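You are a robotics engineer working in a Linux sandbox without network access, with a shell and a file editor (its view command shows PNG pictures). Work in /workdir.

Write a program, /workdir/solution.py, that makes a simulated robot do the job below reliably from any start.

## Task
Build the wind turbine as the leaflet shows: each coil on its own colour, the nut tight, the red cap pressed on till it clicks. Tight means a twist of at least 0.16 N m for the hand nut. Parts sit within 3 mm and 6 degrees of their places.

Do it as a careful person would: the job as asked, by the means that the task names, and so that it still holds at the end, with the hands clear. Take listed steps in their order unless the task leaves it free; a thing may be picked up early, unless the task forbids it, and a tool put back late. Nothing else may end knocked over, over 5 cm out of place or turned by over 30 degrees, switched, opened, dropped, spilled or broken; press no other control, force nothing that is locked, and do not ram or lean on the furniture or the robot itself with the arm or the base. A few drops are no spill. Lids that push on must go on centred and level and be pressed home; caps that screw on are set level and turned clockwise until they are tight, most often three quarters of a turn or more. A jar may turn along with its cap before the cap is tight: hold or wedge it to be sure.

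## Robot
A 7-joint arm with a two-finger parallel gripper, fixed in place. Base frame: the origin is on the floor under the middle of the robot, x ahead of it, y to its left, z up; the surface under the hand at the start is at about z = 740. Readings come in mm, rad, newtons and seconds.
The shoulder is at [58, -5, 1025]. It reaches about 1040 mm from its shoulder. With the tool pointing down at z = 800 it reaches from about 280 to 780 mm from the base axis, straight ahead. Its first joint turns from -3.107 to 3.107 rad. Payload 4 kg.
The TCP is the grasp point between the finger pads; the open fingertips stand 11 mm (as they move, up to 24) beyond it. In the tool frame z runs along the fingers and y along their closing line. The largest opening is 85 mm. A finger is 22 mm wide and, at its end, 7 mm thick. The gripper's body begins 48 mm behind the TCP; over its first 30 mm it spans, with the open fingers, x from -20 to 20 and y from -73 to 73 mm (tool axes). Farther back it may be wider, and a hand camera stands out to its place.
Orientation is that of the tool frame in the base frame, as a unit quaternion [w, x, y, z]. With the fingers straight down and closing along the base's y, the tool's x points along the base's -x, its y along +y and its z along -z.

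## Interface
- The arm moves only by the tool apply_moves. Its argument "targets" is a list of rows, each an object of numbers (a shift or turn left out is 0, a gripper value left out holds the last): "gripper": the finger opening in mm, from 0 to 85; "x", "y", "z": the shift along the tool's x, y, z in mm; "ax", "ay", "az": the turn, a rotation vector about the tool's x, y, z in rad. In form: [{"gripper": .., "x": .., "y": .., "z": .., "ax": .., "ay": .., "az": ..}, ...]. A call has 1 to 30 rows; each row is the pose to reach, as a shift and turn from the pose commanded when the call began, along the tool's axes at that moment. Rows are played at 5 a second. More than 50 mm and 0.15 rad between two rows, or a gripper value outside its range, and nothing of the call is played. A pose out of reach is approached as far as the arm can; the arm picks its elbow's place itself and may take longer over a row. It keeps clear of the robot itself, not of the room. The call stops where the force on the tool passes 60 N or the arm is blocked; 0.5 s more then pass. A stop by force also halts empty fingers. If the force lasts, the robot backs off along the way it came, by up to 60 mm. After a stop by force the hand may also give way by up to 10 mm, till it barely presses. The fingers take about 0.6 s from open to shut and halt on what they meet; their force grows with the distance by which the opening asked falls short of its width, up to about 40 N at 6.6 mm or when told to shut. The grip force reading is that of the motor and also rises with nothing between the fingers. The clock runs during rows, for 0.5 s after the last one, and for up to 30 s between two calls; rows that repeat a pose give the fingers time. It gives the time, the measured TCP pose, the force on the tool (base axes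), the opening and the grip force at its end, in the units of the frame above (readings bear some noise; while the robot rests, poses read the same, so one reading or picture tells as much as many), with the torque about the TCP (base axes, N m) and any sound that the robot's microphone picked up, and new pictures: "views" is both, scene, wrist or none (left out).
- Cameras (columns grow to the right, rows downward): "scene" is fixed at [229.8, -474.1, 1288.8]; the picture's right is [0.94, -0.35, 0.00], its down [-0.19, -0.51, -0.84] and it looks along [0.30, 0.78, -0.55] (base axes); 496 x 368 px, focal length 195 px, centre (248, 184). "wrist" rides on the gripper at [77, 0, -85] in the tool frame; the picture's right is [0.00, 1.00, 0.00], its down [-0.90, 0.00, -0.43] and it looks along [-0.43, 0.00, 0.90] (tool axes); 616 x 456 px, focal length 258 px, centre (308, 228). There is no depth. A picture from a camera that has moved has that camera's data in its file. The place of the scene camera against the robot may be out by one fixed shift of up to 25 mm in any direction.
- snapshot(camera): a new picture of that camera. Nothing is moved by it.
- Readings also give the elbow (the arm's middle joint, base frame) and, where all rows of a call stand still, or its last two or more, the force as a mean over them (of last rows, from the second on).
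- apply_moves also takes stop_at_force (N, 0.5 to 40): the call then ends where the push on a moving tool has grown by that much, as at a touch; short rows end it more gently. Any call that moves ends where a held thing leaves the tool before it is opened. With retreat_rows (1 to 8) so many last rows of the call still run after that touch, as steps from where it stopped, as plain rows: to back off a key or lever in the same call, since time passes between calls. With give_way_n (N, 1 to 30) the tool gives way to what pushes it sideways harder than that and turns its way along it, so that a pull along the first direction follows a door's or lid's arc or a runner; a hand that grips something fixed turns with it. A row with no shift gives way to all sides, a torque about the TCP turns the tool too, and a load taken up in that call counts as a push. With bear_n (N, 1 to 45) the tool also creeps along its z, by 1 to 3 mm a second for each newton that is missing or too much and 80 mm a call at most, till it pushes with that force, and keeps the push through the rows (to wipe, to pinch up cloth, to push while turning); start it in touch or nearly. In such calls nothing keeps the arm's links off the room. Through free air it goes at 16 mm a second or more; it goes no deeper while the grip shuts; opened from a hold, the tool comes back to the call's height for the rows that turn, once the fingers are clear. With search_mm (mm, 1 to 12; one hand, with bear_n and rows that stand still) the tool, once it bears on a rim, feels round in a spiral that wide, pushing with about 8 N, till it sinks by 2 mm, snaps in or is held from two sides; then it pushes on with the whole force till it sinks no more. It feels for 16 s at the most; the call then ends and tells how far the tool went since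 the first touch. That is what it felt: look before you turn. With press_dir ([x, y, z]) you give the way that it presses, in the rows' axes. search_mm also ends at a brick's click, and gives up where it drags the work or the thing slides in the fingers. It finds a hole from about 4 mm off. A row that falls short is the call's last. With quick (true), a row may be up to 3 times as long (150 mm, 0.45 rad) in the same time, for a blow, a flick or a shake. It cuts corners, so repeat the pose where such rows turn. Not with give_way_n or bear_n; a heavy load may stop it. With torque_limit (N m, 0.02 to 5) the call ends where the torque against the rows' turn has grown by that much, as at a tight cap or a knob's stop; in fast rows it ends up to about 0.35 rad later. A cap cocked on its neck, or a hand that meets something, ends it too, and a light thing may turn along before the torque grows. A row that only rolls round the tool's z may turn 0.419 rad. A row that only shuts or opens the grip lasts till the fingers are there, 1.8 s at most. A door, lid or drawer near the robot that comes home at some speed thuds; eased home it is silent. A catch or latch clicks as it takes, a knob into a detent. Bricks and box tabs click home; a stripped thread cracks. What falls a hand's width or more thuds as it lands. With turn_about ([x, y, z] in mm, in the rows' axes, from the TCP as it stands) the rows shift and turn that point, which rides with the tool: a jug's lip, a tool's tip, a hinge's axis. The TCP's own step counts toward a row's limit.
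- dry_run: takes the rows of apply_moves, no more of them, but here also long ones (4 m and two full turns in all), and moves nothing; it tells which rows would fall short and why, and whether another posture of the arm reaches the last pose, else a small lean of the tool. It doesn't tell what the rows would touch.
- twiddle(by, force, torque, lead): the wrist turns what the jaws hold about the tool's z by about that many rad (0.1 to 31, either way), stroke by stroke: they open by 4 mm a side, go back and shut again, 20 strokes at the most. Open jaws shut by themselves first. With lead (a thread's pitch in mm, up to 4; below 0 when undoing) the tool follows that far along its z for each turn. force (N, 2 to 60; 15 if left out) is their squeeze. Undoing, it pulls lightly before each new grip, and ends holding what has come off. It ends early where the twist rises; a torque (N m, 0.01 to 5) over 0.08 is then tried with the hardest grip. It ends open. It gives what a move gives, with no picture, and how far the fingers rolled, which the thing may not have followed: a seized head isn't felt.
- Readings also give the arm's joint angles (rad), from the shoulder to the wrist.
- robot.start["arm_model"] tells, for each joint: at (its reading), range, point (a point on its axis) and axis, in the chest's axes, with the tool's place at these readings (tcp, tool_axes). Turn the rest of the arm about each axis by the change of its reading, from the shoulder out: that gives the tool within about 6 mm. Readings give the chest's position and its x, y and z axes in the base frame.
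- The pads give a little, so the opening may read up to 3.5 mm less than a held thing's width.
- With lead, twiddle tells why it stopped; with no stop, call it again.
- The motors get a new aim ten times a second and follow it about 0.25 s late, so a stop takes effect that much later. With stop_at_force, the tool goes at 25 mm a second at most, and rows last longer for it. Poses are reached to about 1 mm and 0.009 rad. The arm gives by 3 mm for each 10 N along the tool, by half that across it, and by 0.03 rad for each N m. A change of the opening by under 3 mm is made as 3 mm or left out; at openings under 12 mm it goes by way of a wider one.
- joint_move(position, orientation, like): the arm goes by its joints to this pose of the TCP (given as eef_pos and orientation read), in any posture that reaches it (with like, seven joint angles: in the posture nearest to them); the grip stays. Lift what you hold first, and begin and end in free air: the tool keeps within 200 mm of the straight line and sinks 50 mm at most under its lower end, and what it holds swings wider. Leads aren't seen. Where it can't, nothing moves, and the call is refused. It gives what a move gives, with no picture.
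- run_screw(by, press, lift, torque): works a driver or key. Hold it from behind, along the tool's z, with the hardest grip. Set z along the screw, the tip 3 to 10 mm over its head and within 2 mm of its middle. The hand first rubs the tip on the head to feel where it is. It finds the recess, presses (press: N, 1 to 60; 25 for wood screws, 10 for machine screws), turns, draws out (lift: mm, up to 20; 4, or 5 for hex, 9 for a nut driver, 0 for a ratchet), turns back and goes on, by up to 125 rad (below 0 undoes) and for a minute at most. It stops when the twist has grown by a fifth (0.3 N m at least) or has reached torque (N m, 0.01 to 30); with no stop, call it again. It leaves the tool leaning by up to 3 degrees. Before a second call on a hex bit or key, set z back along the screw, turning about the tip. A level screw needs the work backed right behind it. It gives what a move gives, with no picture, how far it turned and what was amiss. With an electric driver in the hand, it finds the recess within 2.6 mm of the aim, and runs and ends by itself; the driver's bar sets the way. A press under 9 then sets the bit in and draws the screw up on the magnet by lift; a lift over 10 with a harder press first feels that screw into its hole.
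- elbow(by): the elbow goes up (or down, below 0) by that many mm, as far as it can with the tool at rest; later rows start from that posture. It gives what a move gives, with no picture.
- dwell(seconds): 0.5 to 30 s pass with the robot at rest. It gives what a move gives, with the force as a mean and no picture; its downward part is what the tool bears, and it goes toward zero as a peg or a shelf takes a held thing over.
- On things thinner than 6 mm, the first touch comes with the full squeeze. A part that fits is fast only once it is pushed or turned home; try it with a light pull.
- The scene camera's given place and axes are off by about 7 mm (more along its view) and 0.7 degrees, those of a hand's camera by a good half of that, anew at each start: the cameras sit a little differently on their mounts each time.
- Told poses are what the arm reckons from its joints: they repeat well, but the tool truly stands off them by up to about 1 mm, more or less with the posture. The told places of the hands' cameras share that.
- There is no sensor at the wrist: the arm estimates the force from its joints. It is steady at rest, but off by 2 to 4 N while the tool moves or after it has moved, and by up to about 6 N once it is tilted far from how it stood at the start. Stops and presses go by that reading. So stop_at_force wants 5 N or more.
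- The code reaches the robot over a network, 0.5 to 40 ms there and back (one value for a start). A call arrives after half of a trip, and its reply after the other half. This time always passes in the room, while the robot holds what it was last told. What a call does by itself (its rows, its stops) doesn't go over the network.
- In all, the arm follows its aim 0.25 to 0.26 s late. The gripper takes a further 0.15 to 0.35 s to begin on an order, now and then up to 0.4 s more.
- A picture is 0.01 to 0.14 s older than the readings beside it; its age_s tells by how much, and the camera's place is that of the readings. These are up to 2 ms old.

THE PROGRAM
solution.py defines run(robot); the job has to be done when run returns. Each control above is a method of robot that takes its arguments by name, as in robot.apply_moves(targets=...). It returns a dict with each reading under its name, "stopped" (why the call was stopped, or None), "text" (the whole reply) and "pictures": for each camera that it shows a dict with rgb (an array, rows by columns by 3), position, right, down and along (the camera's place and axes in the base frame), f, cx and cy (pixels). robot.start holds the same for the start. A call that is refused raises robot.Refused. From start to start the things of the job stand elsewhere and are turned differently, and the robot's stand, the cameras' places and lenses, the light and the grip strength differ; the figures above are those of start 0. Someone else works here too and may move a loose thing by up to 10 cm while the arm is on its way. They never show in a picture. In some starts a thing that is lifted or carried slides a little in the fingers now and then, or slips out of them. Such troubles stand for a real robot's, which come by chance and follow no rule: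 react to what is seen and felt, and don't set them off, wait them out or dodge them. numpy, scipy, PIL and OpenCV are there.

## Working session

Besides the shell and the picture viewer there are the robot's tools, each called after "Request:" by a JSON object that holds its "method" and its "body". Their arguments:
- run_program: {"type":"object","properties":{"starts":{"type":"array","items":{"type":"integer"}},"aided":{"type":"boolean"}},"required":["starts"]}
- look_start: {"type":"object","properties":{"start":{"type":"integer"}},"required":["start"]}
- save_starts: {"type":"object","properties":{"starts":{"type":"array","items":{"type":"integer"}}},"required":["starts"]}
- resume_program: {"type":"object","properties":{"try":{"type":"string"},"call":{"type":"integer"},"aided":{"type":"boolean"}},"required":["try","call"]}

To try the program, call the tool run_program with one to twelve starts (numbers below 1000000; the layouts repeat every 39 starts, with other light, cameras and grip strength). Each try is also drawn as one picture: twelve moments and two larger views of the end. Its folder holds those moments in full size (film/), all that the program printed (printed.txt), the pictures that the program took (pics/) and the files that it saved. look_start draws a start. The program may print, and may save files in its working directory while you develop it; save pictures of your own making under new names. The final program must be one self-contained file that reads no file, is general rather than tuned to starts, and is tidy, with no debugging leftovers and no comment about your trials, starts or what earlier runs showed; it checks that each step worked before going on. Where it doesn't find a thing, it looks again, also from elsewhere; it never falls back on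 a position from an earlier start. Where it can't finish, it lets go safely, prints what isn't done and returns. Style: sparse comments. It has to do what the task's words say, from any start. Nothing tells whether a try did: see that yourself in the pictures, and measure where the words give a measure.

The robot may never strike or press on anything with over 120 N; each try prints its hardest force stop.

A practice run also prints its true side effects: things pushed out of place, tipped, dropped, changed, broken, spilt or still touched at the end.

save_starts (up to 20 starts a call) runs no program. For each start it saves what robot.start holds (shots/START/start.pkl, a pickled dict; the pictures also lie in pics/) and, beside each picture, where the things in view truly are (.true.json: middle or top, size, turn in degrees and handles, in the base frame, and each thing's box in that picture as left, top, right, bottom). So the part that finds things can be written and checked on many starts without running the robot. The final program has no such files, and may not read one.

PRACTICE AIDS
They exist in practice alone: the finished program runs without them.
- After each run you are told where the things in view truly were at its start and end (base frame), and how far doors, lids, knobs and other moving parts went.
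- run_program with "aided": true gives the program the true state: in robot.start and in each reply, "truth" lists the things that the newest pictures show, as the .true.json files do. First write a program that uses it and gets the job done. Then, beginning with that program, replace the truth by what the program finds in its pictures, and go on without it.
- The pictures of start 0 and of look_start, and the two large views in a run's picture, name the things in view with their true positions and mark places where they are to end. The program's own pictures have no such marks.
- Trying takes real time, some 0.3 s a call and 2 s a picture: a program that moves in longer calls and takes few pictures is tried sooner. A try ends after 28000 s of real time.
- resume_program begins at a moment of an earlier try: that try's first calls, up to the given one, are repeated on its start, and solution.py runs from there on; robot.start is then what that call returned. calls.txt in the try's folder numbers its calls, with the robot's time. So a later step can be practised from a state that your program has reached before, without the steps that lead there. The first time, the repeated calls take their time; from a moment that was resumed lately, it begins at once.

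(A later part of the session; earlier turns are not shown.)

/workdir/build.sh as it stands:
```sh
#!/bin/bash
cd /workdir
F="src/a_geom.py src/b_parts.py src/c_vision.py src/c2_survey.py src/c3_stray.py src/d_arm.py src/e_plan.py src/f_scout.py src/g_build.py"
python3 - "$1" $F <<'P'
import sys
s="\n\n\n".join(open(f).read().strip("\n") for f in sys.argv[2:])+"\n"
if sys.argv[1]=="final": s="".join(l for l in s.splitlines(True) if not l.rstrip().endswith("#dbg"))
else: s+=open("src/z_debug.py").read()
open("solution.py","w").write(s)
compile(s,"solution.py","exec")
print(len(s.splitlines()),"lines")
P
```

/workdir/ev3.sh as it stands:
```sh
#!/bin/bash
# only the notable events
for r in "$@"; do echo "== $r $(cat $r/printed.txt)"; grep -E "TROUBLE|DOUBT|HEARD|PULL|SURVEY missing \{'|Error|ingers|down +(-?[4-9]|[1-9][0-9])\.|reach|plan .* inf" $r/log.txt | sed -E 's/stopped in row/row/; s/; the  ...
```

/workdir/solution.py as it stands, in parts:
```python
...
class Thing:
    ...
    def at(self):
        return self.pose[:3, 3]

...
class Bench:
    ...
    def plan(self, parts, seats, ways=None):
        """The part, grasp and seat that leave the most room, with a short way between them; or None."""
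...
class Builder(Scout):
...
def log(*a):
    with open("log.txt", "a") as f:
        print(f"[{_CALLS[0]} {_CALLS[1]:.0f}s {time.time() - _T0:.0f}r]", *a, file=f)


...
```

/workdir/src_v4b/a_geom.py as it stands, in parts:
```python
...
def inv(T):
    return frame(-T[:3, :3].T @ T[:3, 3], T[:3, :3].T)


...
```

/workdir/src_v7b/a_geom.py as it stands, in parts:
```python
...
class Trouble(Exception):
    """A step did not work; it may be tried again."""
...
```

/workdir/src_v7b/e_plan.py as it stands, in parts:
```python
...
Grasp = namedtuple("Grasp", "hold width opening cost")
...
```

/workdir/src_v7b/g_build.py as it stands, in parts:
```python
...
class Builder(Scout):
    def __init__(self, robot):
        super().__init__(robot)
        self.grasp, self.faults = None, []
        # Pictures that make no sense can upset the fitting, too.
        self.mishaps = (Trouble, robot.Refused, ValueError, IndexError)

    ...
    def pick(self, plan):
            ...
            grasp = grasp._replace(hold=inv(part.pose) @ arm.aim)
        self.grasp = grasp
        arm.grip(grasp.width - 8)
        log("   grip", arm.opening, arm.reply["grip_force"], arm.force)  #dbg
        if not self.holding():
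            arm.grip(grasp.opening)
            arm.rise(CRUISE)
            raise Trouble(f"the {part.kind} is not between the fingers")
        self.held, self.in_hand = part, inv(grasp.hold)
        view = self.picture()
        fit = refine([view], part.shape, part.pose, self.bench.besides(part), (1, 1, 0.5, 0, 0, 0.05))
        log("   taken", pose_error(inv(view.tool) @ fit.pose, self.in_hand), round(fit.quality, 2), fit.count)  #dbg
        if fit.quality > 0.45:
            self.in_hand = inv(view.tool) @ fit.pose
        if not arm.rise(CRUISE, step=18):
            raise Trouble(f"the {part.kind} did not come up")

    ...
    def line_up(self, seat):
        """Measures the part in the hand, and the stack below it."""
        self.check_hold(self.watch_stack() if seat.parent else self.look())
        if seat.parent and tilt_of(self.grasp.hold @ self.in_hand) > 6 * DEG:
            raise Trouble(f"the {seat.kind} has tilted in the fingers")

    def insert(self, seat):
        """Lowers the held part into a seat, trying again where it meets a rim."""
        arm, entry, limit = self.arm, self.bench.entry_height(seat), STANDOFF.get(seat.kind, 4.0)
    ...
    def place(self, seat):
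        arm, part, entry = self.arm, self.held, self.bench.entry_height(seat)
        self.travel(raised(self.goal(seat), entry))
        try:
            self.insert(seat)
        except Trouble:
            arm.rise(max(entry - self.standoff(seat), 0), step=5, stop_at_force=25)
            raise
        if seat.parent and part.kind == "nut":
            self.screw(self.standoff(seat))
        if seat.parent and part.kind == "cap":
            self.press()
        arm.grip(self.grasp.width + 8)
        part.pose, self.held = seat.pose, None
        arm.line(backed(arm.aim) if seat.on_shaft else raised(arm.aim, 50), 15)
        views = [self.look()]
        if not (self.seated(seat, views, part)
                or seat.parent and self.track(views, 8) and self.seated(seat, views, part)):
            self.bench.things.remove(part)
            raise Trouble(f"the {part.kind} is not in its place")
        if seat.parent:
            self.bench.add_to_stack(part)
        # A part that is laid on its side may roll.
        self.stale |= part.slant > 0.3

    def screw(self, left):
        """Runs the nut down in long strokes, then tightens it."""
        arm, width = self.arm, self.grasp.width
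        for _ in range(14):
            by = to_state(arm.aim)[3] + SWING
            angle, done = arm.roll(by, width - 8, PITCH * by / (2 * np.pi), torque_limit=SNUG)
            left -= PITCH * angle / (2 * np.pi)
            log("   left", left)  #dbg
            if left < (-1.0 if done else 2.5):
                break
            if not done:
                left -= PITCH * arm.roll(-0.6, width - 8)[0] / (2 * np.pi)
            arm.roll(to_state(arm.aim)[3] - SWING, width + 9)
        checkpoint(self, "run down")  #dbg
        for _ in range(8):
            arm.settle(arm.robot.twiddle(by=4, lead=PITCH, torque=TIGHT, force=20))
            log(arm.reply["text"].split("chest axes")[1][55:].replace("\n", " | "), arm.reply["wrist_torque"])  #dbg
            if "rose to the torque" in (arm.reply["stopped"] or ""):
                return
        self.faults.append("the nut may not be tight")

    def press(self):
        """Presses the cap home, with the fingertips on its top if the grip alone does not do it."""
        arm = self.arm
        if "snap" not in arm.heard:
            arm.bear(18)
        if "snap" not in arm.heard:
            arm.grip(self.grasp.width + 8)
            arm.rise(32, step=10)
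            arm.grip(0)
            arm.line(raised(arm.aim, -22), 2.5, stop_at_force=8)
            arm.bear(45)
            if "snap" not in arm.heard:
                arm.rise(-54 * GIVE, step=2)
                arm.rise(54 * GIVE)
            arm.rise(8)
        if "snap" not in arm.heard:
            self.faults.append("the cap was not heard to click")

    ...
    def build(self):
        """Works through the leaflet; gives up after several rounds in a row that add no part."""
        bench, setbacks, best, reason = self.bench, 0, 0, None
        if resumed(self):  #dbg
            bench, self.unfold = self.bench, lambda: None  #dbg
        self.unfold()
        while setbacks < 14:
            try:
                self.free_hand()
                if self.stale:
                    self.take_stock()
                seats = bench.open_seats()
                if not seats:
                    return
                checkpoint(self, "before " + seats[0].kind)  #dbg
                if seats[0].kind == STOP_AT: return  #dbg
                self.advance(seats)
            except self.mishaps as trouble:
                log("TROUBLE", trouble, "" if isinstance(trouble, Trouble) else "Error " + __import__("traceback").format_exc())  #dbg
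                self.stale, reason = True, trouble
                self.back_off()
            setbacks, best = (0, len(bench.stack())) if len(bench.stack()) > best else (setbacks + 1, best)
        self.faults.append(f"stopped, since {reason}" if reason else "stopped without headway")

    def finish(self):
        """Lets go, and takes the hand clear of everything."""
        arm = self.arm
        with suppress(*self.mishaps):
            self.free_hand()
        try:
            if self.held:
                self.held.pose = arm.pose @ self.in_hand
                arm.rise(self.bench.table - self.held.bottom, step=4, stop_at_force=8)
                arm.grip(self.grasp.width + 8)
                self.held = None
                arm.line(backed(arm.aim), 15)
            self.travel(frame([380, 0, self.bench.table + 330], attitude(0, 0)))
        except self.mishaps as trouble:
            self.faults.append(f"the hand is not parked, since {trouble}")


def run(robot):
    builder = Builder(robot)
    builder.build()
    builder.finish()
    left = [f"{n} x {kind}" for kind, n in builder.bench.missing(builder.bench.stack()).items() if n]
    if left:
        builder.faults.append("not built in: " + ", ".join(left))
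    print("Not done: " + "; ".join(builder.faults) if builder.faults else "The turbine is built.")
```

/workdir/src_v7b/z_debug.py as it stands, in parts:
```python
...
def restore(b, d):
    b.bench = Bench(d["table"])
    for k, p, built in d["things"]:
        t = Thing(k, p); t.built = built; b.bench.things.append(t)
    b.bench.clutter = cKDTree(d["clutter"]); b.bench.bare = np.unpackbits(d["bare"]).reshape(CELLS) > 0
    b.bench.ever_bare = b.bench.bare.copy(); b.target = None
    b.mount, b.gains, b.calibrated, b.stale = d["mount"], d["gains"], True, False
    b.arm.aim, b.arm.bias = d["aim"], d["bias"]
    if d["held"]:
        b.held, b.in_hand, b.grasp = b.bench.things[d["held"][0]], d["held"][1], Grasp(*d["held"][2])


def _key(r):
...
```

```bash
cd /workdir && python3 - <<'E'
import re
p='src/g_build.py'; s=open(p).read()
def rep(a,b):
    global s
    assert s.count(a)==1,(a,s.count(a))
    s=s.replace(a,b)
rep("self.grasp, self.faults = None, []","self.grasp, self.pinched, self.faults = None, 0.0, {}")
rep("self.held, self.in_hand = part, inv(grasp.hold)\n","self.held, self.in_hand, self.pinched = part, inv(grasp.hold), arm.opening\n")
rep("""            raise Trouble(f"the {seat.kind} has tilted in the fingers")
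""","""            raise Trouble(f"the {seat.kind} has tilted in the fingers")
        if seat.parent and abs(self.arm.opening - self.pinched) > 1.5:
            raise Trouble(f"the {seat.kind} is no longer square between the pads")
""")
rep("""        if seat.parent and part.kind == "nut":
""","""        self.faults.pop(part.kind, None)
        if seat.parent and part.kind == "nut":
""")
rep('self.faults.append("the nut may not be tight")','self.faults["nut"] = "the nut may not be tight"')
rep('self.faults.append("the cap was not heard to click")','self.faults["cap"] = "the cap was not heard to click"')
rep('self.faults.append(f"stopped, since {reason}" if reason else "stopped without headway")','self.faults["work"] = f"stopped, since {reason}" if reason else "stopped without headway"')
rep('self.faults.append(f"the hand is not parked, since {trouble}")','self.faults["hand"] = f"the hand is not parked, since {trouble}"')
rep('builder.faults.append("not built in: " + ", ".join(left))','builder.faults["parts"] = "not built in: " + ", ".join(left)')
rep('"; ".join(builder.faults) if','"; ".join(builder.faults.values()) if')
open(p,'w').write(s)
p='src/z_debug.py'; s=open(p).read()
rep("""Grasp(*d["held"][2])
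""","""Grasp(*d["held"][2])
        b.pinched = b.grasp.width - 0.4
""")
open(p,'w').write(s)
E
./build.sh; sed -n '668,674p' runs/039_start92/calls.txt | cut -c1-150; head -3 runs/039_start92/calls.txt | cut -c1-150; wc -l runs/039_start92/calls.txt
```

```text
2110 lines
668 1437.2 s apply_moves
669 1438.8 s apply_moves
670 1443.4 s apply_moves
671 1444.2 s apply_moves
672 1445.0 s apply_moves
673 1447.1 s apply_moves
674 1447.8 s apply_moves
1 0.9 s apply_moves
2 1.8 s apply_moves
3 7.8 s joint_move
930 runs/039_start92/calls.txt
```

Request:
{"method": "resume_program", "body": {"try": "039_start92", "call": 671}}

```text
start 92: the program ran to its end; ended at 1557 s after 62 calls; force stops 0; side effects: none; picture: runs/040_start92/film.png
truly, at the start (base frame, mm): turbine base middle [647.0, 100.0, 864.0], turned -90.0 degrees; red coil middle [486.0, 393.0, 748.0], turned 105.0 degrees; yellow coil middle [453.0, 181.0, 748.0], turned -139.0 degrees; blue coil middle [464.0, 107.0, 748.0], turned -96.0 degrees; red coil middle [447.0, 249.0, 748.0], turned -122.0 degrees; yellow coil middle [445.0, 54.0, 748.0], turned -90.0 degrees; blue coil middle [513.0, 329.0, 748.0], turned -87.0 degrees; ball bearing middle [427.0, 341.0, 746.0], turned -161.0 degrees; magnet disc middle [652.0, 326.0, 753.0], turned -80.0 degrees; wind scoop middle [421.0, -55.0, 775.0], turned -15.0 degrees; wind scoop middle [614.0, -305.0, 775.0], turned -61.0 degrees; wind scoop middle [423.0, -269.0, 775.0], turned 139.0 degrees; wind scoop middle [509.0, -14.0, 775.0], turned -81.0 degrees; wind scoop middle [445.0, -135.0, 775.0], turned -100.0 degrees; wind scoop middle [523.0, -253.0, 775.0], turned -12.0 degrees; pegged disc middle [663.0, -105.0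, 751.0], turned -8.0 degrees
truly, at the end (base frame, mm): turbine base middle [704.0, 68.0, 864.0], turned -88.0 degrees; magnet disc middle [697.0, 67.0, 793.0], turned -89.0 degrees; wind scoop middle [745.0, 54.0, 888.0], turned -30.0 degrees; wind scoop middle [709.0, 19.0, 823.0], turned -89.0 degrees; wind scoop middle [661.0, 33.0, 888.0], turned -149.0 degrees; wind scoop middle [649.0, 81.0, 823.0], turned 151.0 degrees; pegged disc middle [697.0, 68.0, 859.0], turned 31.0 degrees; cover disc middle [696.0, 68.0, 924.0], turned 31.0 degrees; hand nut middle [697.0, 68.0, 968.0], turned 47.0 degrees; rain cap middle [697.0, 68.0, 988.0], turned -127.0 degrees
The turbine is built.
```

```bash
cd /workdir && grep -v "travel\|  pic " runs/040_start92/log.txt | cut -c1-190 | head -60
```

```text
[676 0s 882r] resumed from /workdir/states/1449.7_696_68_1021.pkl 1449.1 [694.7, 67.5, 1027.4]
[676 0s 882r] CHECKPOINT before cap
[676 0s 882r] TROUBLE no cap was found 
[694 1482s 898r]    track cover disc [-0.47, -0.54, -0.12, 0.0, 0.0, 0.08] 0.88 208
[696 1485s 900r]    track cover disc [0.28, -0.1, 0.04, 0.0, 0.0, 0.1] 1.0 106
[707 1507s 917r]    stray cap free 1.0 [ 438.17 -339.12  751.76] 0 -> 1.0 [ 438.17 -339.22  751.  ] 0 284
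[707 1507s 917r] SURVEY missing {}
[707 1507s 917r]    found cap [ 438.17 -339.22  740.  ] -0.0 0
[707 1507s 918r] CHECKPOINT before cap
[707 1507s 918r] plan cap 0 10.1 [0, 0]
[709 1514s 920r]    sight cap [0.05, 0.4, 0.0, 0.0, 0.0, 0.0] 1.0 56
[711 1516s 922r]    sight cap [-0.1, 0.05, 0.0, 0.0, 0.0, 0.0] 1.0 122
[713 1520s 924r]    grip 21.6 23.9 [-0.5  0.5 -0.7]
[714 1521s 925r]    taken [-0.76, 0.2, -0.16, -0.0, 0.0, -0.0] 0.93 33
[717 1528s 931r]    track cover disc [-0.12, 0.43, -0.03, 0.0, 0.0, 0.0] 0.99 77
[717 1528s 931r]    hold [0.0, -0.0, 0.14, -0.0, -0.0, -0.0] 0.7 33 21.6 
[717 1528s 931r] CHECKPOINT over the seat of cap
[719 1531s 940r] SHORT stopped in row 7: the force on the tool changed by as much as was asked; the commanded pose now lies on the row's line, as far along as the tool got
[719 1531s 940r]    down 9.11 [ 0.3  0.8 -0.6] [-0.74, 0.54, 9.1, 0.16, -0.55, 0.14]
[720 1532s 945r]    hold [-0.0, -0.02, -0.47, 0.0, -0.0, -0.0] 0.58 33 21.6 
[722 1534s 950r]    track cover disc [-0.29, 0.02, -0.19, 0.0, 0.0, -0.03] 0.97 73
[722 1534s 950r]    hold [-0.0, -0.02, -0.64, -0.0, -0.0, -0.0] 0.56 33 21.6 
[722 1534s 950r] CHECKPOINT over the seat of cap
[724 1536s 960r]    down 1.41 [ 2.7 -0.3  1.4] [0.72, 0.1, 1.41, -0.15, 0.17, -0.29]
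[725 1537s 966r]    hold [0.0, -0.01, -0.46, 0.0, -0.0, -0.0] 0.32 33 21.6 
[726 1539s 979r]    bear 18 {} [ 694.8    68.   1001.65] [-0.2 -0.6 17.1] .0001, 1.0]]
[731 1546s 1001r] SHORT stopped in row 5: the force on the tool changed by as much as was asked; the commanded pose now lies on the row's line, as far along as the tool got
[732 1548s 1013r] HEARD snap
[732 1548s 1013r]    bear 45 {} [ 694.3    67.4  1022.05] [-5.5 -2.4 37.9] .0001, 1.0]] | heard: snap
[737 1553s 1030r]    placed cap [1.04, 0.04, 0.05, 0.0, 0.0, 0.0] 0.6 62
[738 1557s 1032r] rss MB 283 cpu 9
```

View /workdir/runs/040_start92/film.png

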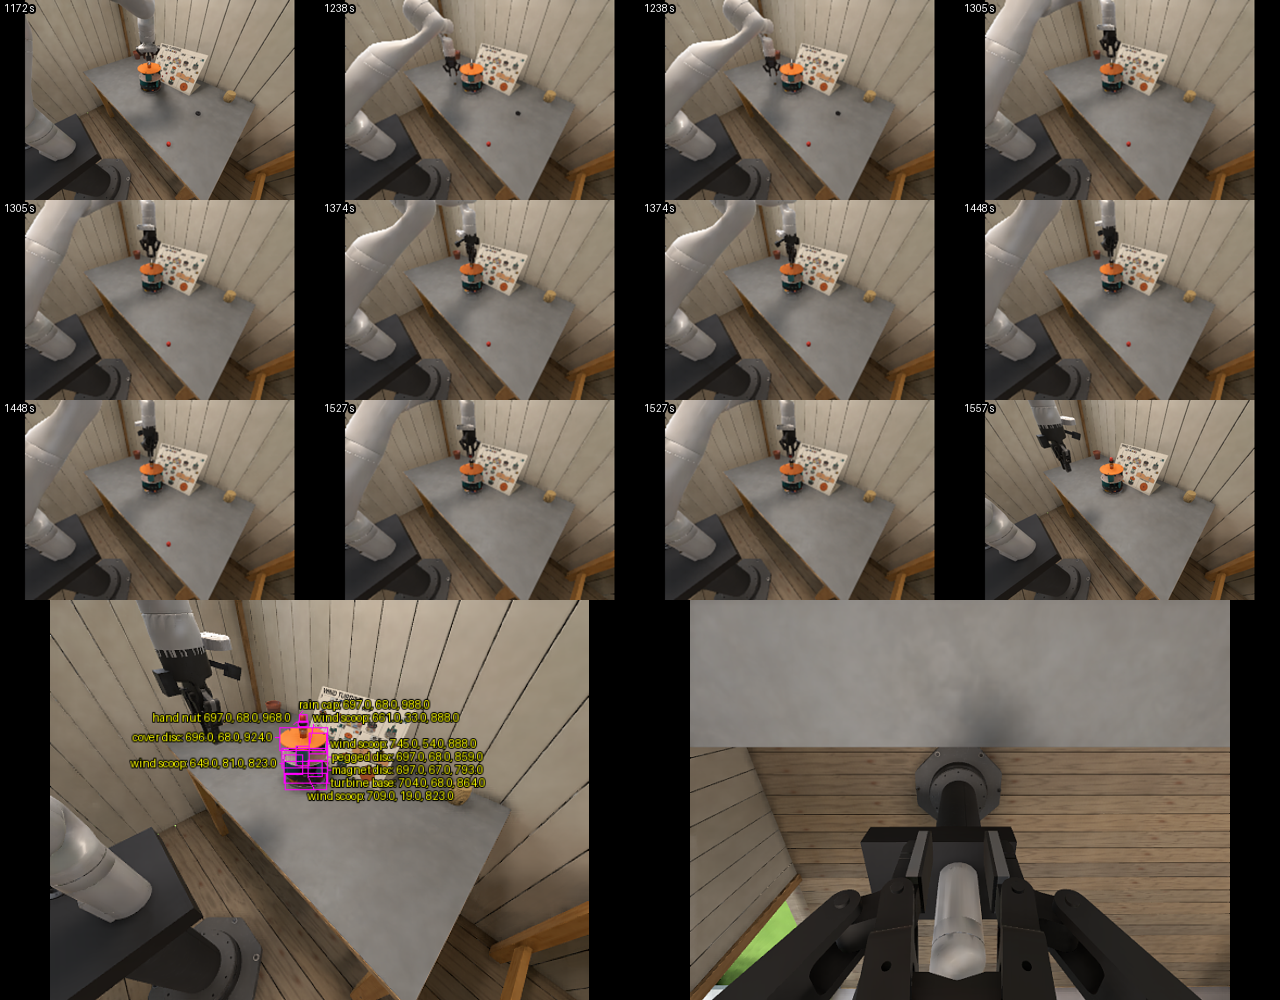

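```bash
cd /workdir && cp -r src src_v7c && ./build.sh && cat >> solution.py <<'E'


_pick, _once = Builder.pick, []


def _fake(self, plan):
    _pick(self, plan)
    if plan.part.kind == "cap" and plan.seat.parent and not _once and self.bench.things[0].at[1] > 60:
        _once.append(1)
        self.pinched += 2
        log("FAKED a changed opening")


Builder.pick = _fake
E
python3 -c "compile(open('/workdir/solution.py').read(),'s','exec')"
```

```text
2110 lines
```

Request:
{"method": "run_program", "body": {"starts": [84,86,131,113,108,97,100,103], "aided": true}}

```text
start 84: the program ran to its end; ended at 1008 s after 494 calls; force stops 0; side effects: none; picture: runs/041_start84/film.png
truly, at the start (base frame, mm): turbine base middle [727.0, 31.0, 864.0], turned -92.0 degrees; red coil middle [472.0, 357.0, 748.0], turned 106.0 degrees; yellow coil middle [572.0, 27.0, 748.0], turned 26.0 degrees; blue coil middle [502.0, 68.0, 748.0], turned -10.0 degrees; red coil middle [534.0, 310.0, 748.0], turned -167.0 degrees; yellow coil middle [489.0, 5.0, 748.0], turned -88.0 degrees; blue coil middle [504.0, 150.0, 748.0], turned 17.0 degrees; ball bearing middle [811.0, 404.0, 746.0], turned -139.0 degrees; magnet disc middle [705.0, 260.0, 753.0], turned -73.0 degrees; wind scoop middle [445.0, -114.0, 775.0], turned 147.0 degrees; wind scoop middle [474.0, -238.0, 775.0], turned -31.0 degrees; wind scoop middle [679.0, -369.0, 775.0], turned 71.0 degrees; wind scoop middle [536.0, -72.0, 775.0], turned -138.0 degrees; wind scoop middle [562.0, -206.0, 775.0], turned -108.0 degrees; wind scoop middle [574.0, -431.0, 775.0], turned 73.0 degrees; pegged disc middle [697.0, -171.0, 751.0], turned 180.0 degrees
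truly, at the end (base frame, mm): turbine base middle [700.0, 29.0, 864.0], turned -94.0 degrees; ball bearing middle [693.0, 30.0, 942.0], turned -147.0 degrees; magnet disc middle [694.0, 30.0, 793.0], turned -94.0 degrees; wind scoop middle [655.0, -2.0, 888.0], turned -153.0 degrees; wind scoop middle [702.0, -20.0, 823.0], turned -94.0 degrees; wind scoop middle [647.0, 48.0, 823.0], turned 146.0 degrees; pegged disc middle [694.0, 30.0, 859.0], turned 147.0 degrees; cover disc middle [694.0, 30.0, 924.0], turned 146.0 degrees; hand nut middle [693.0, 30.0, 968.0], turned 39.0 degrees; rain cap middle [693.0, 30.0, 988.0], turned 1.0 degrees
The turbine is built.

start 86: the program ran to its end; ended at 1411 s after 644 calls; force stops 0; side effects: none; picture: runs/041_start86/film.png
truly, at the start (base frame, mm): turbine base middle [725.0, 182.0, 864.0], turned -180.0 degrees; red coil middle [459.0, 315.0, 748.0], turned 133.0 degrees; yellow coil middle [469.0, 453.0, 748.0], turned 62.0 degrees; blue coil middle [542.0, 95.0, 748.0], turned -89.0 degrees; red coil middle [572.0, 288.0, 748.0], turned -99.0 degrees; yellow coil middle [480.0, 101.0, 748.0], turned 106.0 degrees; blue coil middle [598.0, 489.0, 748.0], turned 31.0 degrees; ball bearing middle [550.0, 402.0, 746.0], turned 0.0 degrees; magnet disc middle [748.0, 421.0, 753.0], turned -91.0 degrees; wind scoop middle [518.0, 186.0, 775.0], turned -130.0 degrees; wind scoop middle [568.0, -264.0, 775.0], turned 100.0 degrees; wind scoop middle [506.0, -147.0, 775.0], turned -91.0 degrees; wind scoop middle [565.0, 9.0, 775.0], turned -86.0 degrees; wind scoop middle [567.0, -90.0, 775.0], turned -100.0 degrees; wind scoop middle [501.0, 10.0, 775.0], turned -88.0 degrees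; pegged disc middle [725.0, -54.0, 751.0], turned -49.0 degrees
truly, at the end (base frame, mm): turbine base middle [670.0, 165.0, 864.0], turned -178.0 degrees; magnet disc middle [670.0, 172.0, 793.0], turned -179.0 degrees; wind scoop middle [621.0, 160.0, 823.0], turned -178.0 degrees; wind scoop middle [684.0, 221.0, 823.0], turned 62.0 degrees; wind scoop middle [635.0, 209.0, 888.0], turned 122.0 degrees; wind scoop middle [657.0, 124.0, 888.0], turned -117.0 degrees; pegged disc middle [670.0, 172.0, 859.0], turned -58.0 degrees; cover disc middle [670.0, 172.0, 924.0], turned -58.0 degrees; ball bearing middle [670.0, 172.0, 942.0], turned -162.0 degrees; hand nut middle [670.0, 172.0, 968.0], turned -167.0 degrees; rain cap middle [670.0, 172.0, 988.0], turned -111.0 degrees
The turbine is built.

start 131: the program ran to its end; ended at 1070 s after 529 calls; force stops 0; side effects: none; picture: runs/041_start131/film.png
truly, at the start (base frame, mm): turbine base middle [647.0, 100.0, 864.0], turned -90.0 degrees; red coil middle [486.0, 393.0, 748.0], turned 105.0 degrees; yellow coil middle [453.0, 181.0, 748.0], turned -139.0 degrees; blue coil middle [464.0, 107.0, 748.0], turned -96.0 degrees; red coil middle [447.0, 249.0, 748.0], turned -122.0 degrees; yellow coil middle [445.0, 54.0, 748.0], turned -90.0 degrees; blue coil middle [513.0, 329.0, 748.0], turned -87.0 degrees; ball bearing middle [427.0, 341.0, 746.0], turned -161.0 degrees; magnet disc middle [652.0, 326.0, 753.0], turned -80.0 degrees; wind scoop middle [421.0, -55.0, 775.0], turned -15.0 degrees; wind scoop middle [614.0, -305.0, 775.0], turned -61.0 degrees; wind scoop middle [423.0, -269.0, 775.0], turned 139.0 degrees; wind scoop middle [509.0, -14.0, 775.0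], turned -81.0 degrees; wind scoop middle [445.0, -135.0, 775.0], turned -100.0 degrees; wind scoop middle [523.0, -253.0, 775.0], turned -12.0 degrees; pegged disc middle [663.0, -105.0, 751.0], turned -8.0 degrees
truly, at the end (base frame, mm): turbine base middle [647.0, 100.0, 864.0], turned -90.0 degrees; ball bearing middle [640.0, 100.0, 942.0], turned 131.0 degrees; magnet disc middle [640.0, 100.0, 793.0], turned -90.0 degrees; wind scoop middle [651.0, 51.0, 823.0], turned -90.0 degrees; wind scoop middle [603.0, 67.0, 888.0], turned -150.0 degrees; wind scoop middle [592.0, 115.0, 823.0], turned 150.0 degrees; wind scoop middle [688.0, 85.0, 888.0], turned -30.0 degrees; pegged disc middle [640.0, 101.0, 859.0], turned 30.0 degrees; cover disc middle [640.0, 100.0, 924.0], turned 29.0 degrees; hand nut middle [640.0, 100.0, 968.0], turned 70.0 degrees; rain cap middle [640.0, 100.0, 988.0], turned -55.0 degrees
The turbine is built.

start 113: the program ran to its end; ended at 1064 s after 508 calls; force stops 0; side effects: none; picture: runs/041_start113/film.png
truly, at the start (base frame, mm): turbine base middle [630.0, 190.0, 864.0], turned -85.0 degrees; red coil middle [415.0, 475.0, 748.0], turned -154.0 degrees; yellow coil middle [372.0, 398.0, 748.0], turned -95.0 degrees; blue coil middle [402.0, 225.0, 748.0], turned 167.0 degrees; red coil middle [457.0, 293.0, 748.0], turned 147.0 degrees; yellow coil middle [387.0, 165.0, 748.0], turned 174.0 degrees; blue coil middle [446.0, 392.0, 748.0], turned 127.0 degrees; ball bearing middle [492.0, 162.0, 746.0], turned -99.0 degrees; magnet disc middle [626.0, 457.0, 753.0], turned -90.0 degrees; wind scoop middle [349.0, 74.0, 775.0], turned -79.0 degrees; wind scoop middle [382.0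, -23.0, 775.0], turned 73.0 degrees; wind scoop middle [435.0, -134.0, 775.0], turned 70.0 degrees; wind scoop middle [465.0, 21.0, 775.0], turned -114.0 degrees; wind scoop middle [786.0, -128.0, 775.0], turned -117.0 degrees; wind scoop middle [387.0, -218.0, 775.0], turned -163.0 degrees; pegged disc middle [615.0, -41.0, 751.0], turned 164.0 degrees
truly, at the end (base frame, mm): turbine base middle [630.0, 190.0, 864.0], turned -86.0 degrees; magnet disc middle [624.0, 189.0, 793.0], turned -86.0 degrees; wind scoop middle [589.0, 153.0, 888.0], turned -146.0 degrees; wind scoop middle [609.0, 238.0, 888.0], turned 93.0 degrees; wind scoop middle [575.0, 201.0, 823.0], turned 154.0 degrees; pegged disc middle [623.0, 190.0, 859.0], turned 154.0 degrees; cover disc middle [624.0, 189.0, 924.0], turned 34.0 degrees; ball bearing middle [623.0, 189.0, 942.0], turned 153.0 degrees; hand nut middle [623.0, 189.0, 968.0], turned 90.0 degrees; rain cap middle [623.0, 189.0, 988.0], turned 105.0 degrees
The turbine is built.

start 108: the program ran to its end; ended at 971 s after 475 calls; force stops 0; side effects: none; picture: runs/041_start108/film.png
truly, at the start (base frame, mm): turbine base middle [593.0, 102.0, 864.0], turned -91.0 degrees; red coil middle [386.0, 332.0, 748.0], turned -58.0 degrees; yellow coil middle [440.0, 437.0, 748.0], turned -93.0 degrees; blue coil middle [435.0, 182.0, 748.0], turned -147.0 degrees; red coil middle [403.0, 501.0, 748.0], turned -74.0 degrees; yellow coil middle [361.0, 141.0, 748.0], turned -93.0 degrees; blue coil middle [446.0, 254.0, 748.0], turned 169.0 degrees; ball bearing middle [464.0, 331.0, 746.0], turned 30.0 degrees; magnet disc middle [616.0, 336.0, 753.0], turned -74.0 degrees; wind scoop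 middle [380.0, -12.0, 775.0], turned -105.0 degrees; wind scoop middle [394.0, -100.0, 775.0], turned -88.0 degrees; wind scoop middle [370.0, -178.0, 775.0], turned 7.0 degrees; wind scoop middle [464.0, -43.0, 775.0], turned -97.0 degrees; wind scoop middle [480.0, -204.0, 775.0], turned -86.0 degrees; wind scoop middle [686.0, -312.0, 775.0], turned -16.0 degrees; pegged disc middle [642.0, -154.0, 751.0], turned -60.0 degrees
truly, at the end (base frame, mm): turbine base middle [593.0, 102.0, 864.0], turned -91.0 degrees; magnet disc middle [586.0, 102.0, 793.0], turned -92.0 degrees; wind scoop middle [548.0, 69.0, 888.0], turned -151.0 degrees; wind scoop middle [539.0, 118.0, 823.0], turned 148.0 degrees; wind scoop middle [576.0, 153.0, 888.0], turned 89.0 degrees; wind scoop middle [624.0, 135.0, 823.0], turned 29.0 degrees; pegged disc middle [586.0, 103.0, 859.0], turned 149.0 degrees; cover disc middle [587.0, 102.0, 924.0], turned 148.0 degrees; ball bearing middle [587.0, 102.0, 942.0], turned -146.0 degrees; brass collar middle [586.0, 102.0, 954.0], turned -47.0 degrees; hand nut middle [586.0, 102.0, 968.0], turned -9.0 degrees; rain cap middle [586.0, 102.0, 988.0], turned -166.0 degrees
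The turbine is built.

start 97: the program ran to its end; ended at 998 s after 494 calls; force stops 0; side effects: none; picture: runs/041_start97/film.png
truly, at the start (base frame, mm): turbine base middle [647.0, 100.0, 864.0], turned -90.0 degrees; red coil middle [422.0, 344.0, 748.0], turned -159.0 degrees; yellow coil middle [509.0, 239.0, 748.0], turned 11.0 degrees; blue coil middle [431.0, 172.0, 748.0], turned -11.0 degrees; red coil middle [506.0, 182.0, 748.0], turned -179.0 degrees; yellow coil middle [420.0, 115.0, 748.0], turned -81.0 degrees; blue coil middle [409.0, 560.0, 748.0], turned 91.0 degrees; ball bearing middle [474.0, 438.0, 746.0], turned 78.0 degrees; magnet disc middle [654.0, 313.0, 753.0], turned -76.0 degrees; wind scoop middle [394.0, -17.0, 775.0], turned 92.0 degrees; wind scoop middle [443.0, -129.0, 775.0], turned 26.0 degrees; wind scoop middle [482.0, -213.0, 775.0], turned -106.0 degrees; wind scoop middle [461.0, -28.0, 775.0], turned 63.0 degrees; wind scoop middle [624.0, -375.0, 775.0], turned -35.0 degrees; wind scoop middle [548.0, -361.0, 775.0], turned -95.0 degrees; pegged disc middle [656.0, -130.0, 751.0], turned -61.0 degrees
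truly, at the end (base frame, mm): turbine base middle [647.0, 100.0, 864.0], turned -90.0 degrees; ball bearing middle [640.0, 100.0, 942.0], turned 18.0 degrees; magnet disc middle [640.0, 99.0, 793.0], turned -90.0 degrees; wind scoop middle [603.0, 65.0, 888.0], turned -149.0 degrees; wind scoop middle [652.0, 50.0, 823.0], turned -90.0 degrees; wind scoop middle [592.0, 114.0, 823.0], turned 150.0 degrees; pegged disc middle [639.0, 100.0, 859.0], turned 150.0 degrees; cover disc middle [640.0, 99.0, 924.0], turned 150.0 degrees; hand nut middle [640.0, 100.0, 968.0], turned 58.0 degrees; rain cap middle [640.0, 100.0, 988.0], turned 127.0 degrees
The turbine is built.

start 100: the program ran to its end; ended at 1211 s after 564 calls; force stops 0; side effects: none; picture: runs/041_start100/film.png
truly, at the start (base frame, mm): turbine base middle [647.0, 50.0, 864.0], turned -90.0 degrees; red coil middle [442.0, 264.0, 748.0], turned 159.0 degrees; yellow coil middle [506.0, 13.0, 748.0], turned -102.0 degrees; blue coil middle [423.0, 199.0, 748.0], turned -59.0 degrees; red coil middle [422.0, 378.0, 748.0], turned 20.0 degrees; yellow coil middle [416.0, 55.0, 748.0], turned -85.0 degrees; blue coil middle [534.0, 291.0, 748.0], turned 83.0 degrees; ball bearing middle [490.0, 360.0, 746.0], turned 1.0 degrees; magnet disc middle [684.0, 258.0, 753.0], turned -74.0 degrees; wind scoop middle [430.0, -86.0, 775.0], turned -117.0 degrees; wind scoop middle [511.0, -129.0, 775.0], turned -95.0 degrees; wind scoop middle [455.0, -425.0, 775.0], turned -116.0 degrees; wind scoop middle [516.0, -262.0, 775.0], turned -44.0 degrees; wind scoop middle [538.0, -402.0, 775.0], turned 147.0 degrees; wind scoop middle [661.0, -405.0, 775.0], turned 25.0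 degrees; pegged disc middle [677.0, -156.0, 751.0], turned 110.0 degrees
truly, at the end (base frame, mm): turbine base middle [647.0, 50.0, 864.0], turned -90.0 degrees; magnet disc middle [641.0, 50.0, 793.0], turned -90.0 degrees; wind scoop middle [689.0, 35.0, 888.0], turned -31.0 degrees; wind scoop middle [652.0, 1.0, 823.0], turned -90.0 degrees; wind scoop middle [604.0, 16.0, 888.0], turned -150.0 degrees; pegged disc middle [640.0, 51.0, 859.0], turned 150.0 degrees; cover disc middle [640.0, 50.0, 924.0], turned 150.0 degrees; hand nut middle [640.0, 50.0, 968.0], turned -130.0 degrees; rain cap middle [640.0, 50.0, 988.0], turned 10.0 degrees
The turbine is built.

start 103: the program ran to its end; ended at 1027 s after 499 calls; force stops 0; side effects: none; picture: runs/041_start103/film.png
truly, at the start (base frame, mm): turbine base middle [547.0, 100.0, 864.0], turned -90.0 degrees; red coil middle [325.0, 349.0, 748.0], turned -126.0 degrees; yellow coil middle [430.0, 338.0, 748.0], turned -72.0 degrees; blue coil middle [350.0, 139.0, 748.0], turned -89.0 degrees; red coil middle [358.0, 256.0, 748.0], turned -77.0 degrees; yellow coil middle [345.0, 53.0, 748.0], turned 88.0 degrees; blue coil middle [284.0, 211.0, 748.0], turned 44.0 degrees; ball bearing middle [295.0, 114.0, 746.0], turned -163.0 degrees; magnet disc middle [585.0, 322.0, 753.0], turned -72.0 degrees; wind scoop middle [340.0, -38.0, 775.0], turned 117.0 degrees; wind scoop middle [314.0, -154.0, 775.0], turned -101.0 degrees; wind scoop middle [352.0, -232.0, 775.0], turned -3.0 degrees; wind scoop middle [408.0, -16.0, 775.0], turned -88.0 degrees; wind scoop middle [741.0, -200.0, 775.0], turned 83.0 degrees; wind scoop middle [390.0, -344.0, 775.0], turned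 -157.0 degrees; pegged disc middle [560.0, -110.0, 751.0], turned -50.0 degrees
truly, at the end (base frame, mm): turbine base middle [547.0, 100.0, 864.0], turned -90.0 degrees; ball bearing middle [540.0, 100.0, 942.0], turned -104.0 degrees; magnet disc middle [540.0, 100.0, 793.0], turned -89.0 degrees; wind scoop middle [528.0, 149.0, 888.0], turned 90.0 degrees; wind scoop middle [503.0, 66.0, 888.0], turned -149.0 degrees; wind scoop middle [576.0, 135.0, 823.0], turned 31.0 degrees; wind scoop middle [492.0, 114.0, 823.0], turned 150.0 degrees; pegged disc middle [540.0, 100.0, 859.0], turned 151.0 degrees; cover disc middle [540.0, 100.0, 924.0], turned 30.0 degrees; hand nut middle [540.0, 100.0, 968.0], turned -39.0 degrees; rain cap middle [540.0, 100.0, 988.0], turned 134.0 degrees
The turbine is built.
```

```bash
cd /workdir; ./ev3.sh runs/041* | cut -c1-200; grep -h -A3 "PULL" runs/041*/log.txt | cut -c1-160; grep -h "pulled" runs/041*/log.txt
```

```text
== runs/041_start100 The turbine is built.
[79] HEARD thud [79] !row 4: the held thing left the tool [170] !the red coil did not come up  [177] !the arm fell short on its way  [232] !the bearing did not come up  [439]    down 40.83 [496]    do
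== runs/041_start103 The turbine is built.
[58] DOUBT yellow coil  [58] !something has been moved  [389]    down 9.59 [412] ingers rolled: 0.017 tight [427] !the cap is no longer square between the pads  [443] !the arm fell short on its way  [
== runs/041_start108 The turbine is built.
[351]    down 8.64 [368] ingers rolled: 0.035 tight [384] !the cap is no longer square between the pads  [399] !the arm fell short on its way  [453]    down 10.23 [469] HEARD snap 
== runs/041_start113 The turbine is built.
[248] DOUBT scoop  [248] !something has been moved  [256] !the arm fell short on its way  [410]    down 9.71 [427] ingers rolled: 0.017 tight [443] !the cap is no longer square between the pads  [502]
== runs/041_start131 The turbine is built.
[357] plan nut 0 inf None [386]    down 9.07 [403] ingers rolled: 0.192 tight [411] DOUBT cap  [411] !something has been moved  [459] !the cap is no longer square between the pads  [474] !the arm fell
== runs/041_start84 The turbine is built.
[36] PULL [-29.97  -1.42  -0.  ] [83] DOUBT blue coil  [83] !something has been moved  [322] plan scoop 0 inf None [407] plan nut 0 inf None [436]    down 25.81 [444]    down 8.28 [465] ingers rolled:
== runs/041_start86 The turbine is built.
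[149] PULL [-57.72 -16.37  -0.  ] [176] plan magnet disc 0 inf None [252] !row 4: the held thing left the tool [309] DOUBT pegged disc  [309] !something has been moved  [363] !the pegged disc did not 
== runs/041_start97 The turbine is built.
[362] plan nut 0 inf None [390]    down 9.57 [417] ingers rolled: 0.017 tight [431] !the cap is no longer square between the pads  [489] HEARD snap 
[36 83s 147r] PULL [-29.97  -1.42  -0.  ]
[36 83s 149r] travel 42 rows to [657.54   6.89 859.13  93.11  35.  ]
[39 110s 160r]    pic [-0.02, 0.25, -0.02, 0.1, 0.17, -0.12] q [0.5 1.1 0.2 0.8 0.4 1.4 1.3] F [-1.2 -0.7  0.7]
[39 110s 160r]    track base [0.16, 0.46, 0.17, 0.0, 0.0, 0.01] 0.98 165
--
[149 304s 299r] PULL [-57.72 -16.37  -0.  ]
[149 304s 299r] travel 19 rows to [680.32  19.79 859.77 100.21  35.  ]
[151 309s 302r]    pic [0.03, 0.4, 0.11, 0.09, -0.0, 0.0] q [ 0.5  1.1 -0.4  0.8  0.9  1.5  1.2] F [ 0.1  1.6 -0.4]
[151 309s 302r]    track base [-0.07, 0.39, -0.02, 0.0, 0.0, 0.03] 1.0 99
[42 117s 165r]    pulled 9.6 [ 5.3 -0.8  2. ] [0.52, -0.03, -0.1]
[154 318s 332r]    pulled 10.0 [ 8.4  3.  -0.6] [-0.41, 0.34, -0.35]
```

```bash
cd /workdir && grep -h -B3 "TROUBLE the arm fell short\|TROUBLE.*robot's body" runs/041*/log.txt runs/036*/log.txt runs/034*/log.txt | grep -v "^--" | grep -v TROUBLE | cut -c1-260 | head -70; for r in 86 100; do grep TROUBLE runs/041_start$r/log.txt | cut -c1-120; done
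```

```text
[176 386s 388r]    pic [0.31, -0.54, -0.84, -0.12, -0.07, 0.08] q [-0.7 -0.2 -0.1  2.1 -0.3  0.8  0.8] F [ 2.2  1.7 -0.4]
[176 386s 388r] travel 7 rows to [ 332.71   19.31 1039.78  -19.31  -25.  ]
[177 386s 389r] SHORT e robot's body; short by 32.0 mm and 0.0 rad) | joints allow a turn about the tool's z of: [0.175, 0.0] | chest position: [0.0, 0.0, 1024.8] | chest axes: [[1.0, 0.0, 0.0], [0.0, 1.0, 0.0], [0.0, 0.0, 1.0]]
[442 924s 1411r]    pic [-0.08, -0.33, -1.52, -0.42, -0.04, 0.06] q [-0.7 -0.2 -0.1  2.1 -0.3  0.8  0.8] F [ 1.6 -2.1 -0.1]
[442 924s 1411r] travel 7 rows to [ 332.71   19.31 1040.18  -19.31  -25.  ]
[443 925s 1411r] SHORT he robot's body; short by 31.0 mm and 0.0 rad) | joints allow a turn about the tool's z of: [0.0, 0.0] | chest position: [0.1, -0.0, 1025.0] | chest axes: [[1.0, 0.0, 0.0], [0.0, 1.0, 0.0], [0.0, 0.0, 1.0]]
[398 826s 1330r]    pic [-0.73, -0.65, -0.48, -0.25, 0.04, -0.02] q [-0.9 -0.2 -0.1  2.1 -0.4  0.9  1. ] F [ 0.6 -5.5 -2. ]
[398 826s 1330r] travel 7 rows to [ 308.55   15.03 1039.36  -15.03  -25.  ]
[399 827s 1331r] SHORT the robot's body; short by 26.0 mm and 0.0 rad) | joints allow a turn about the tool's z of: [0.0, 0.0] | chest position: [0.1, 0.1, 1024.9] | chest axes: [[1.0, 0.0, 0.0], [0.0, 1.0, 0.0], [0.0, 0.0, 1.0]]
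[255 520s 586r]    pic [-0.05, -0.85, -1.4, -0.35, -0.12, -0.34] q [-0.9 -0.2 -0.2  2.1 -0.4  0.9  1. ] F [0.6 0.1 1.6]
[255 520s 586r] travel 7 rows to [ 308.55   15.03 1039.73  -15.03  -25.  ]
[256 521s 586r] SHORT he robot's body; short by 23.0 mm and 0.0 rad) | joints allow a turn about the tool's z of: [0.0, 0.0] | chest position: [0.1, -0.2, 1025.0] | chest axes: [[1.0, 0.0, 0.0], [0.0, 1.0, 0.0], [0.0, 0.0, 1.0]]
[473 966s 1464r]    pic [-0.39, -0.5, -1.01, 0.03, -0.06, 0.05] q [-0.7 -0.2 -0.1  2.1 -0.4  0.8  0.8] F [ 0.7 -2.3  2.1]
[473 966s 1464r] travel 7 rows to [ 332.71   19.31 1039.86  -19.31  -25.  ]
[474 966s 1465r] SHORT he robot's body; short by 31.0 mm and 0.0 rad) | joints allow a turn about the tool's z of: [0.0, 0.0] | chest position: [-0.0, 0.1, 1024.8] | chest axes: [[1.0, 0.0, 0.0], [0.0, 1.0, 0.0], [0.0, 0.0, 1.0]]
[26 53s 50r]    pic [-0.29, 1.15, -0.24, -0.08, 0.26, -0.09] q [-0.9 -0.2 -0.2  2.1 -0.4  0.9  1. ] F [-1.3 -0.1 -1.1]
[26 53s 50r] travel 7 rows to [ 308.55   15.03 1040.    -15.03  -25.  ]
[27 54s 51r] SHORT robot's body; short by 33.0 mm and 0.0 rad) | joints allow a turn about the tool's z of: [0.698, 0.0] | chest position: [-0.1, -0.1, 1024.7] | chest axes: [[1.0, 0.0, 0.0], [0.0, 1.0, 0.0], [0.0, 0.0, 1.0]]
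[395 941s 1164r]    pic [0.53, 0.1, 0.4, -0.01, -0.25, -0.03] q [-0.9 -0.2 -0.1  2.1 -0.4  0.9  1. ] F [-2.3  1.1 -0.8]
[395 941s 1165r] travel 7 rows to [ 308.55   15.03 1040.81  -15.03  -25.  ]
[396 942s 1165r] SHORT robot's body; short by 30.0 mm and 0.0 rad) | joints allow a turn about the tool's z of: [0.349, 0.0] | chest position: [-0.1, -0.1, 1024.7] | chest axes: [[1.0, 0.0, 0.0], [0.0, 1.0, 0.0], [0.0, 0.0, 1.0]]
[148 300s 375r]    pic [-0.27, -0.0, -0.71, -0.07, -0.07, -0.18] q [-0.9 -0.2 -0.1  2.1 -0.4  0.9  1. ] F [ 0.6 -1.8  0. ]
[148 300s 375r] travel 7 rows to [ 308.55   15.03 1040.03  -15.03  -25.  ]
[149 301s 376r] SHORT robot's body; short by 35.0 mm and 0.0 rad) | joints allow a turn about the tool's z of: [0.0, -2.094] | chest position: [0.0, -0.1, 1024.9] | chest axes: [[1.0, 0.0, 0.0], [0.0, 1.0, 0.0], [0.0, 0.0, 1.0]]
[252 505s 526r] TROUBLE stopped in row 4: the held thing left the tool; the commanded pose is now the measured one 
[309 630s 624r] TROUBLE something has been moved 
[363 763s 723r] TROUBLE the pegged disc did not come up 
[574 1271s 1875r] TROUBLE the cap is no longer square between the pads 
[79 188s 221r] TROUBLE stopped in row 4: the held thing left the tool; the commanded pose is now the measured one 
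[170 369s 379r] TROUBLE the red coil did not come up 
[177 386s 389r] TROUBLE the arm fell short on its way 
[232 499s 484r] TROUBLE the bearing did not come up 
```

```bash
cd /workdir && cat src/a_geom.py
```

```text
"""Builds the wind turbine kit in the leaflet's twelve steps, guided by the wrist camera."""
import copy
import itertools
from collections import namedtuple
from contextlib import suppress
from functools import lru_cache

import cv2
import numpy as np
from numpy.linalg import inv
from scipy.ndimage import distance_transform_edt
from scipy.optimize import least_squares
from scipy.spatial import cKDTree
from scipy.spatial.transform import Rotation

DEG = np.pi / 180
UP = np.array([0.0, 0.0, 1.0])


class Trouble(Exception):
    """A step did not work; it may be tried again."""


# ---------------------------------------------------------------- geometry

def wrap(a, period=2 * np.pi):
    return (a + period / 2) % period - period / 2


def polar(r, a, z=0.0):
    return np.stack(np.broadcast_arrays(r * np.cos(a), r * np.sin(a), z), -1)


def unit(v):
    return v / (np.linalg.norm(v, axis=-1, keepdims=True) + 1e-12)


def rot(vector):
    return Rotation.from_rotvec(vector).as_matrix()


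def rotvec(matrix):
    return Rotation.from_matrix(matrix).as_rotvec()


def frame(p, R=np.eye(3)):
    T = np.eye(4)
    T[:3, :3], T[:3, 3] = R, p
    return T


def flat(p, yaw=0.0):
    return frame(p, rot(UP * yaw))


def carry(T, points):
    return points @ T[:3, :3].T + T[:3, 3]


def shifted(T, d):
    return frame(T[:3, 3] + d, T[:3, :3])


def raised(poses, by):
    return poses + np.outer([0, 0, by, 0], [0, 0, 0, 1])


def yaw_of(T):
    return np.arctan2(-T[0, 1], T[1, 1])


def tilt_of(T):
    return np.arccos(np.clip(T[2, 2], -1, 1))


def steps(start, goal, length, angle):
    """Evenly spaced poses that lead straight to the goal."""
    d, turn = goal[:3, 3] - start[:3, 3], rotvec(goal[:3, :3] @ start[:3, :3].T)
    n = int(max(np.linalg.norm(d) / length, np.linalg.norm(turn) / angle)) + 1
    return [frame(start[:3, 3] + d * t, rot(turn * t) @ start[:3, :3]) for t in np.arange(1, n + 1) / n]


def gap(a, b):
    return float(np.hypot(a[0] - b[0], a[1] - b[1]))


def attitude(yaw, lean=0.0):
    """Tool axes: the camera's side points along yaw, and the hand leans over to that side."""
    yaw, lean = np.broadcast_arrays(yaw, lean)
    x = polar(np.cos(lean), yaw, -np.sin(lean))
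    y = polar(1.0, yaw - np.pi / 2)
    return np.stack([x, y, np.cross(x, y)], -1)


def heading(T):
    """Yaw and lean of a tool pose."""
    return np.arctan2(T[..., 0, 1], -T[..., 1, 1]), np.arctan2(-T[..., 2, 0], -T[..., 2, 2])


# ---------------------------------------------------------------- arm and hand

SHOULDER = np.array([60.0, 0.0, 1025.0])
UPPER_ARM, FOREARM, HAND_LENGTH = 420.8, 314.3, 309.5
LENS = frame([77.0, 0.0, -84.3], rot([0, -0.4446, 0]) @ rot(UP * np.pi / 2))


def azimuth(p):
    return np.arctan2(p[..., 1], p[..., 0] - SHOULDER[0])


def posture(p, R):
    """Elbow-up joint angles, their least room to a limit (rad), the elbow and the wrist."""
    x, z = R[..., 0], R[..., 2]
    wrist = p - HAND_LENGTH * z
    az, w = azimuth(wrist), wrist - SHOULDER
    fold = ((w ** 2).sum(-1) - UPPER_ARM ** 2 - FOREARM ** 2) / (2 * UPPER_ARM * FOREARM)
    q4 = np.arccos(np.clip(fold, -1, 1))
    q2 = (np.arctan2(np.hypot(w[..., 0], w[..., 1]), w[..., 2])
          - np.arctan2(FOREARM * np.sin(q4), UPPER_ARM + FOREARM * np.cos(q4)))
    fore = polar(np.sin(q2 + q4), az, np.cos(q2 + q4))
    under = polar(np.cos(q2 + q4), az, -np.sin(q2 + q4))
    along = (z * fore).sum(-1)
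    q6 = np.arccos(np.clip(along, -1, 1))
    q5 = np.arctan2((z * polar(1.0, az - np.pi / 2)).sum(-1), (z * under).sum(-1))
    x0 = unit(fore - along[..., None] * z)
    q7 = np.arctan2((np.cross(x, x0) * z).sum(-1), (x0 * x).sum(-1))
    room = np.min([q4 - 0.3, 2.45 - q4, q6 - 0.3, 2.0 - q6, 2.2 - abs(q5), 2.92 - abs(q7)], 0)
    elbow = SHOULDER + UPPER_ARM * polar(np.sin(q2), az, np.cos(q2))
    return np.stack([az, q2, 0 * az, q4, q5, q6, q7], -1), room, elbow, wrist


def tip_length(opening):
    """How far the fingertips stand beyond the TCP; they swing out as they close."""
    return 11 + 0.93 * (np.sqrt(57.15 ** 2 - (opening / 2 - 5) ** 2) - 43.1)


def hand_boxes(opening):
    """The gripper as boxes (low corner, high corner) in the tool frame; the two pads come first."""
    y, z = opening / 2, tip_length(opening)
    finger = [([-11, y, z - 10], [11, y + 8, z]), ([-11, y, z - 38], [11, y + 13, z - 10]),
              ([-14, y, z - 56], [14, y + 29, z - 38]), ([-20, 0, -96], [20, max(66, y + 31), z - 52])]
    boxes = []
    for lo, hi in finger:
        boxes += [(lo, hi), ([lo[0], -hi[1], lo[2]], [hi[0], -lo[1], hi[2]])]
    return np.array(boxes, float)


def box_spheres(lo, hi, radius):
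    axes = [np.linspace(a + radius, b - radius, int((b - a) / radius / 1.4 + 0.6))
            if b - a > 2 * radius else [(a + b) / 2] for a, b in zip(lo, hi)]
    return [(*c, radius * 1.22) for c in itertools.product(*axes)]


@lru_cache
def hand_spheres(opening):
    """The hand with its camera, its boxes and the wrist, as spheres (x, y, z, radius)."""
    spheres = []
    for (lo, hi), radius in zip(hand_boxes(opening), (4, 4, 6.5, 6.5, 9, 9, 11, 11)):
        spheres += box_spheres(lo, hi, radius)
    spheres += box_spheres([-53, -18, -129], [-30, 18, -89], 7)
    spheres += box_spheres([58, -15, -124], [99, 15, -88], 10)
    spheres += box_spheres([37, -46, -172], [88, 46, -144], 13)
    spheres += [(48, 0, -122, 10)] + [(0, 0, z, 40) for z in range(-115, -250, -20)]
    spheres += [(0, 0, z, 52) for z in (-265, -290, -315)]
    return np.array(spheres)
```

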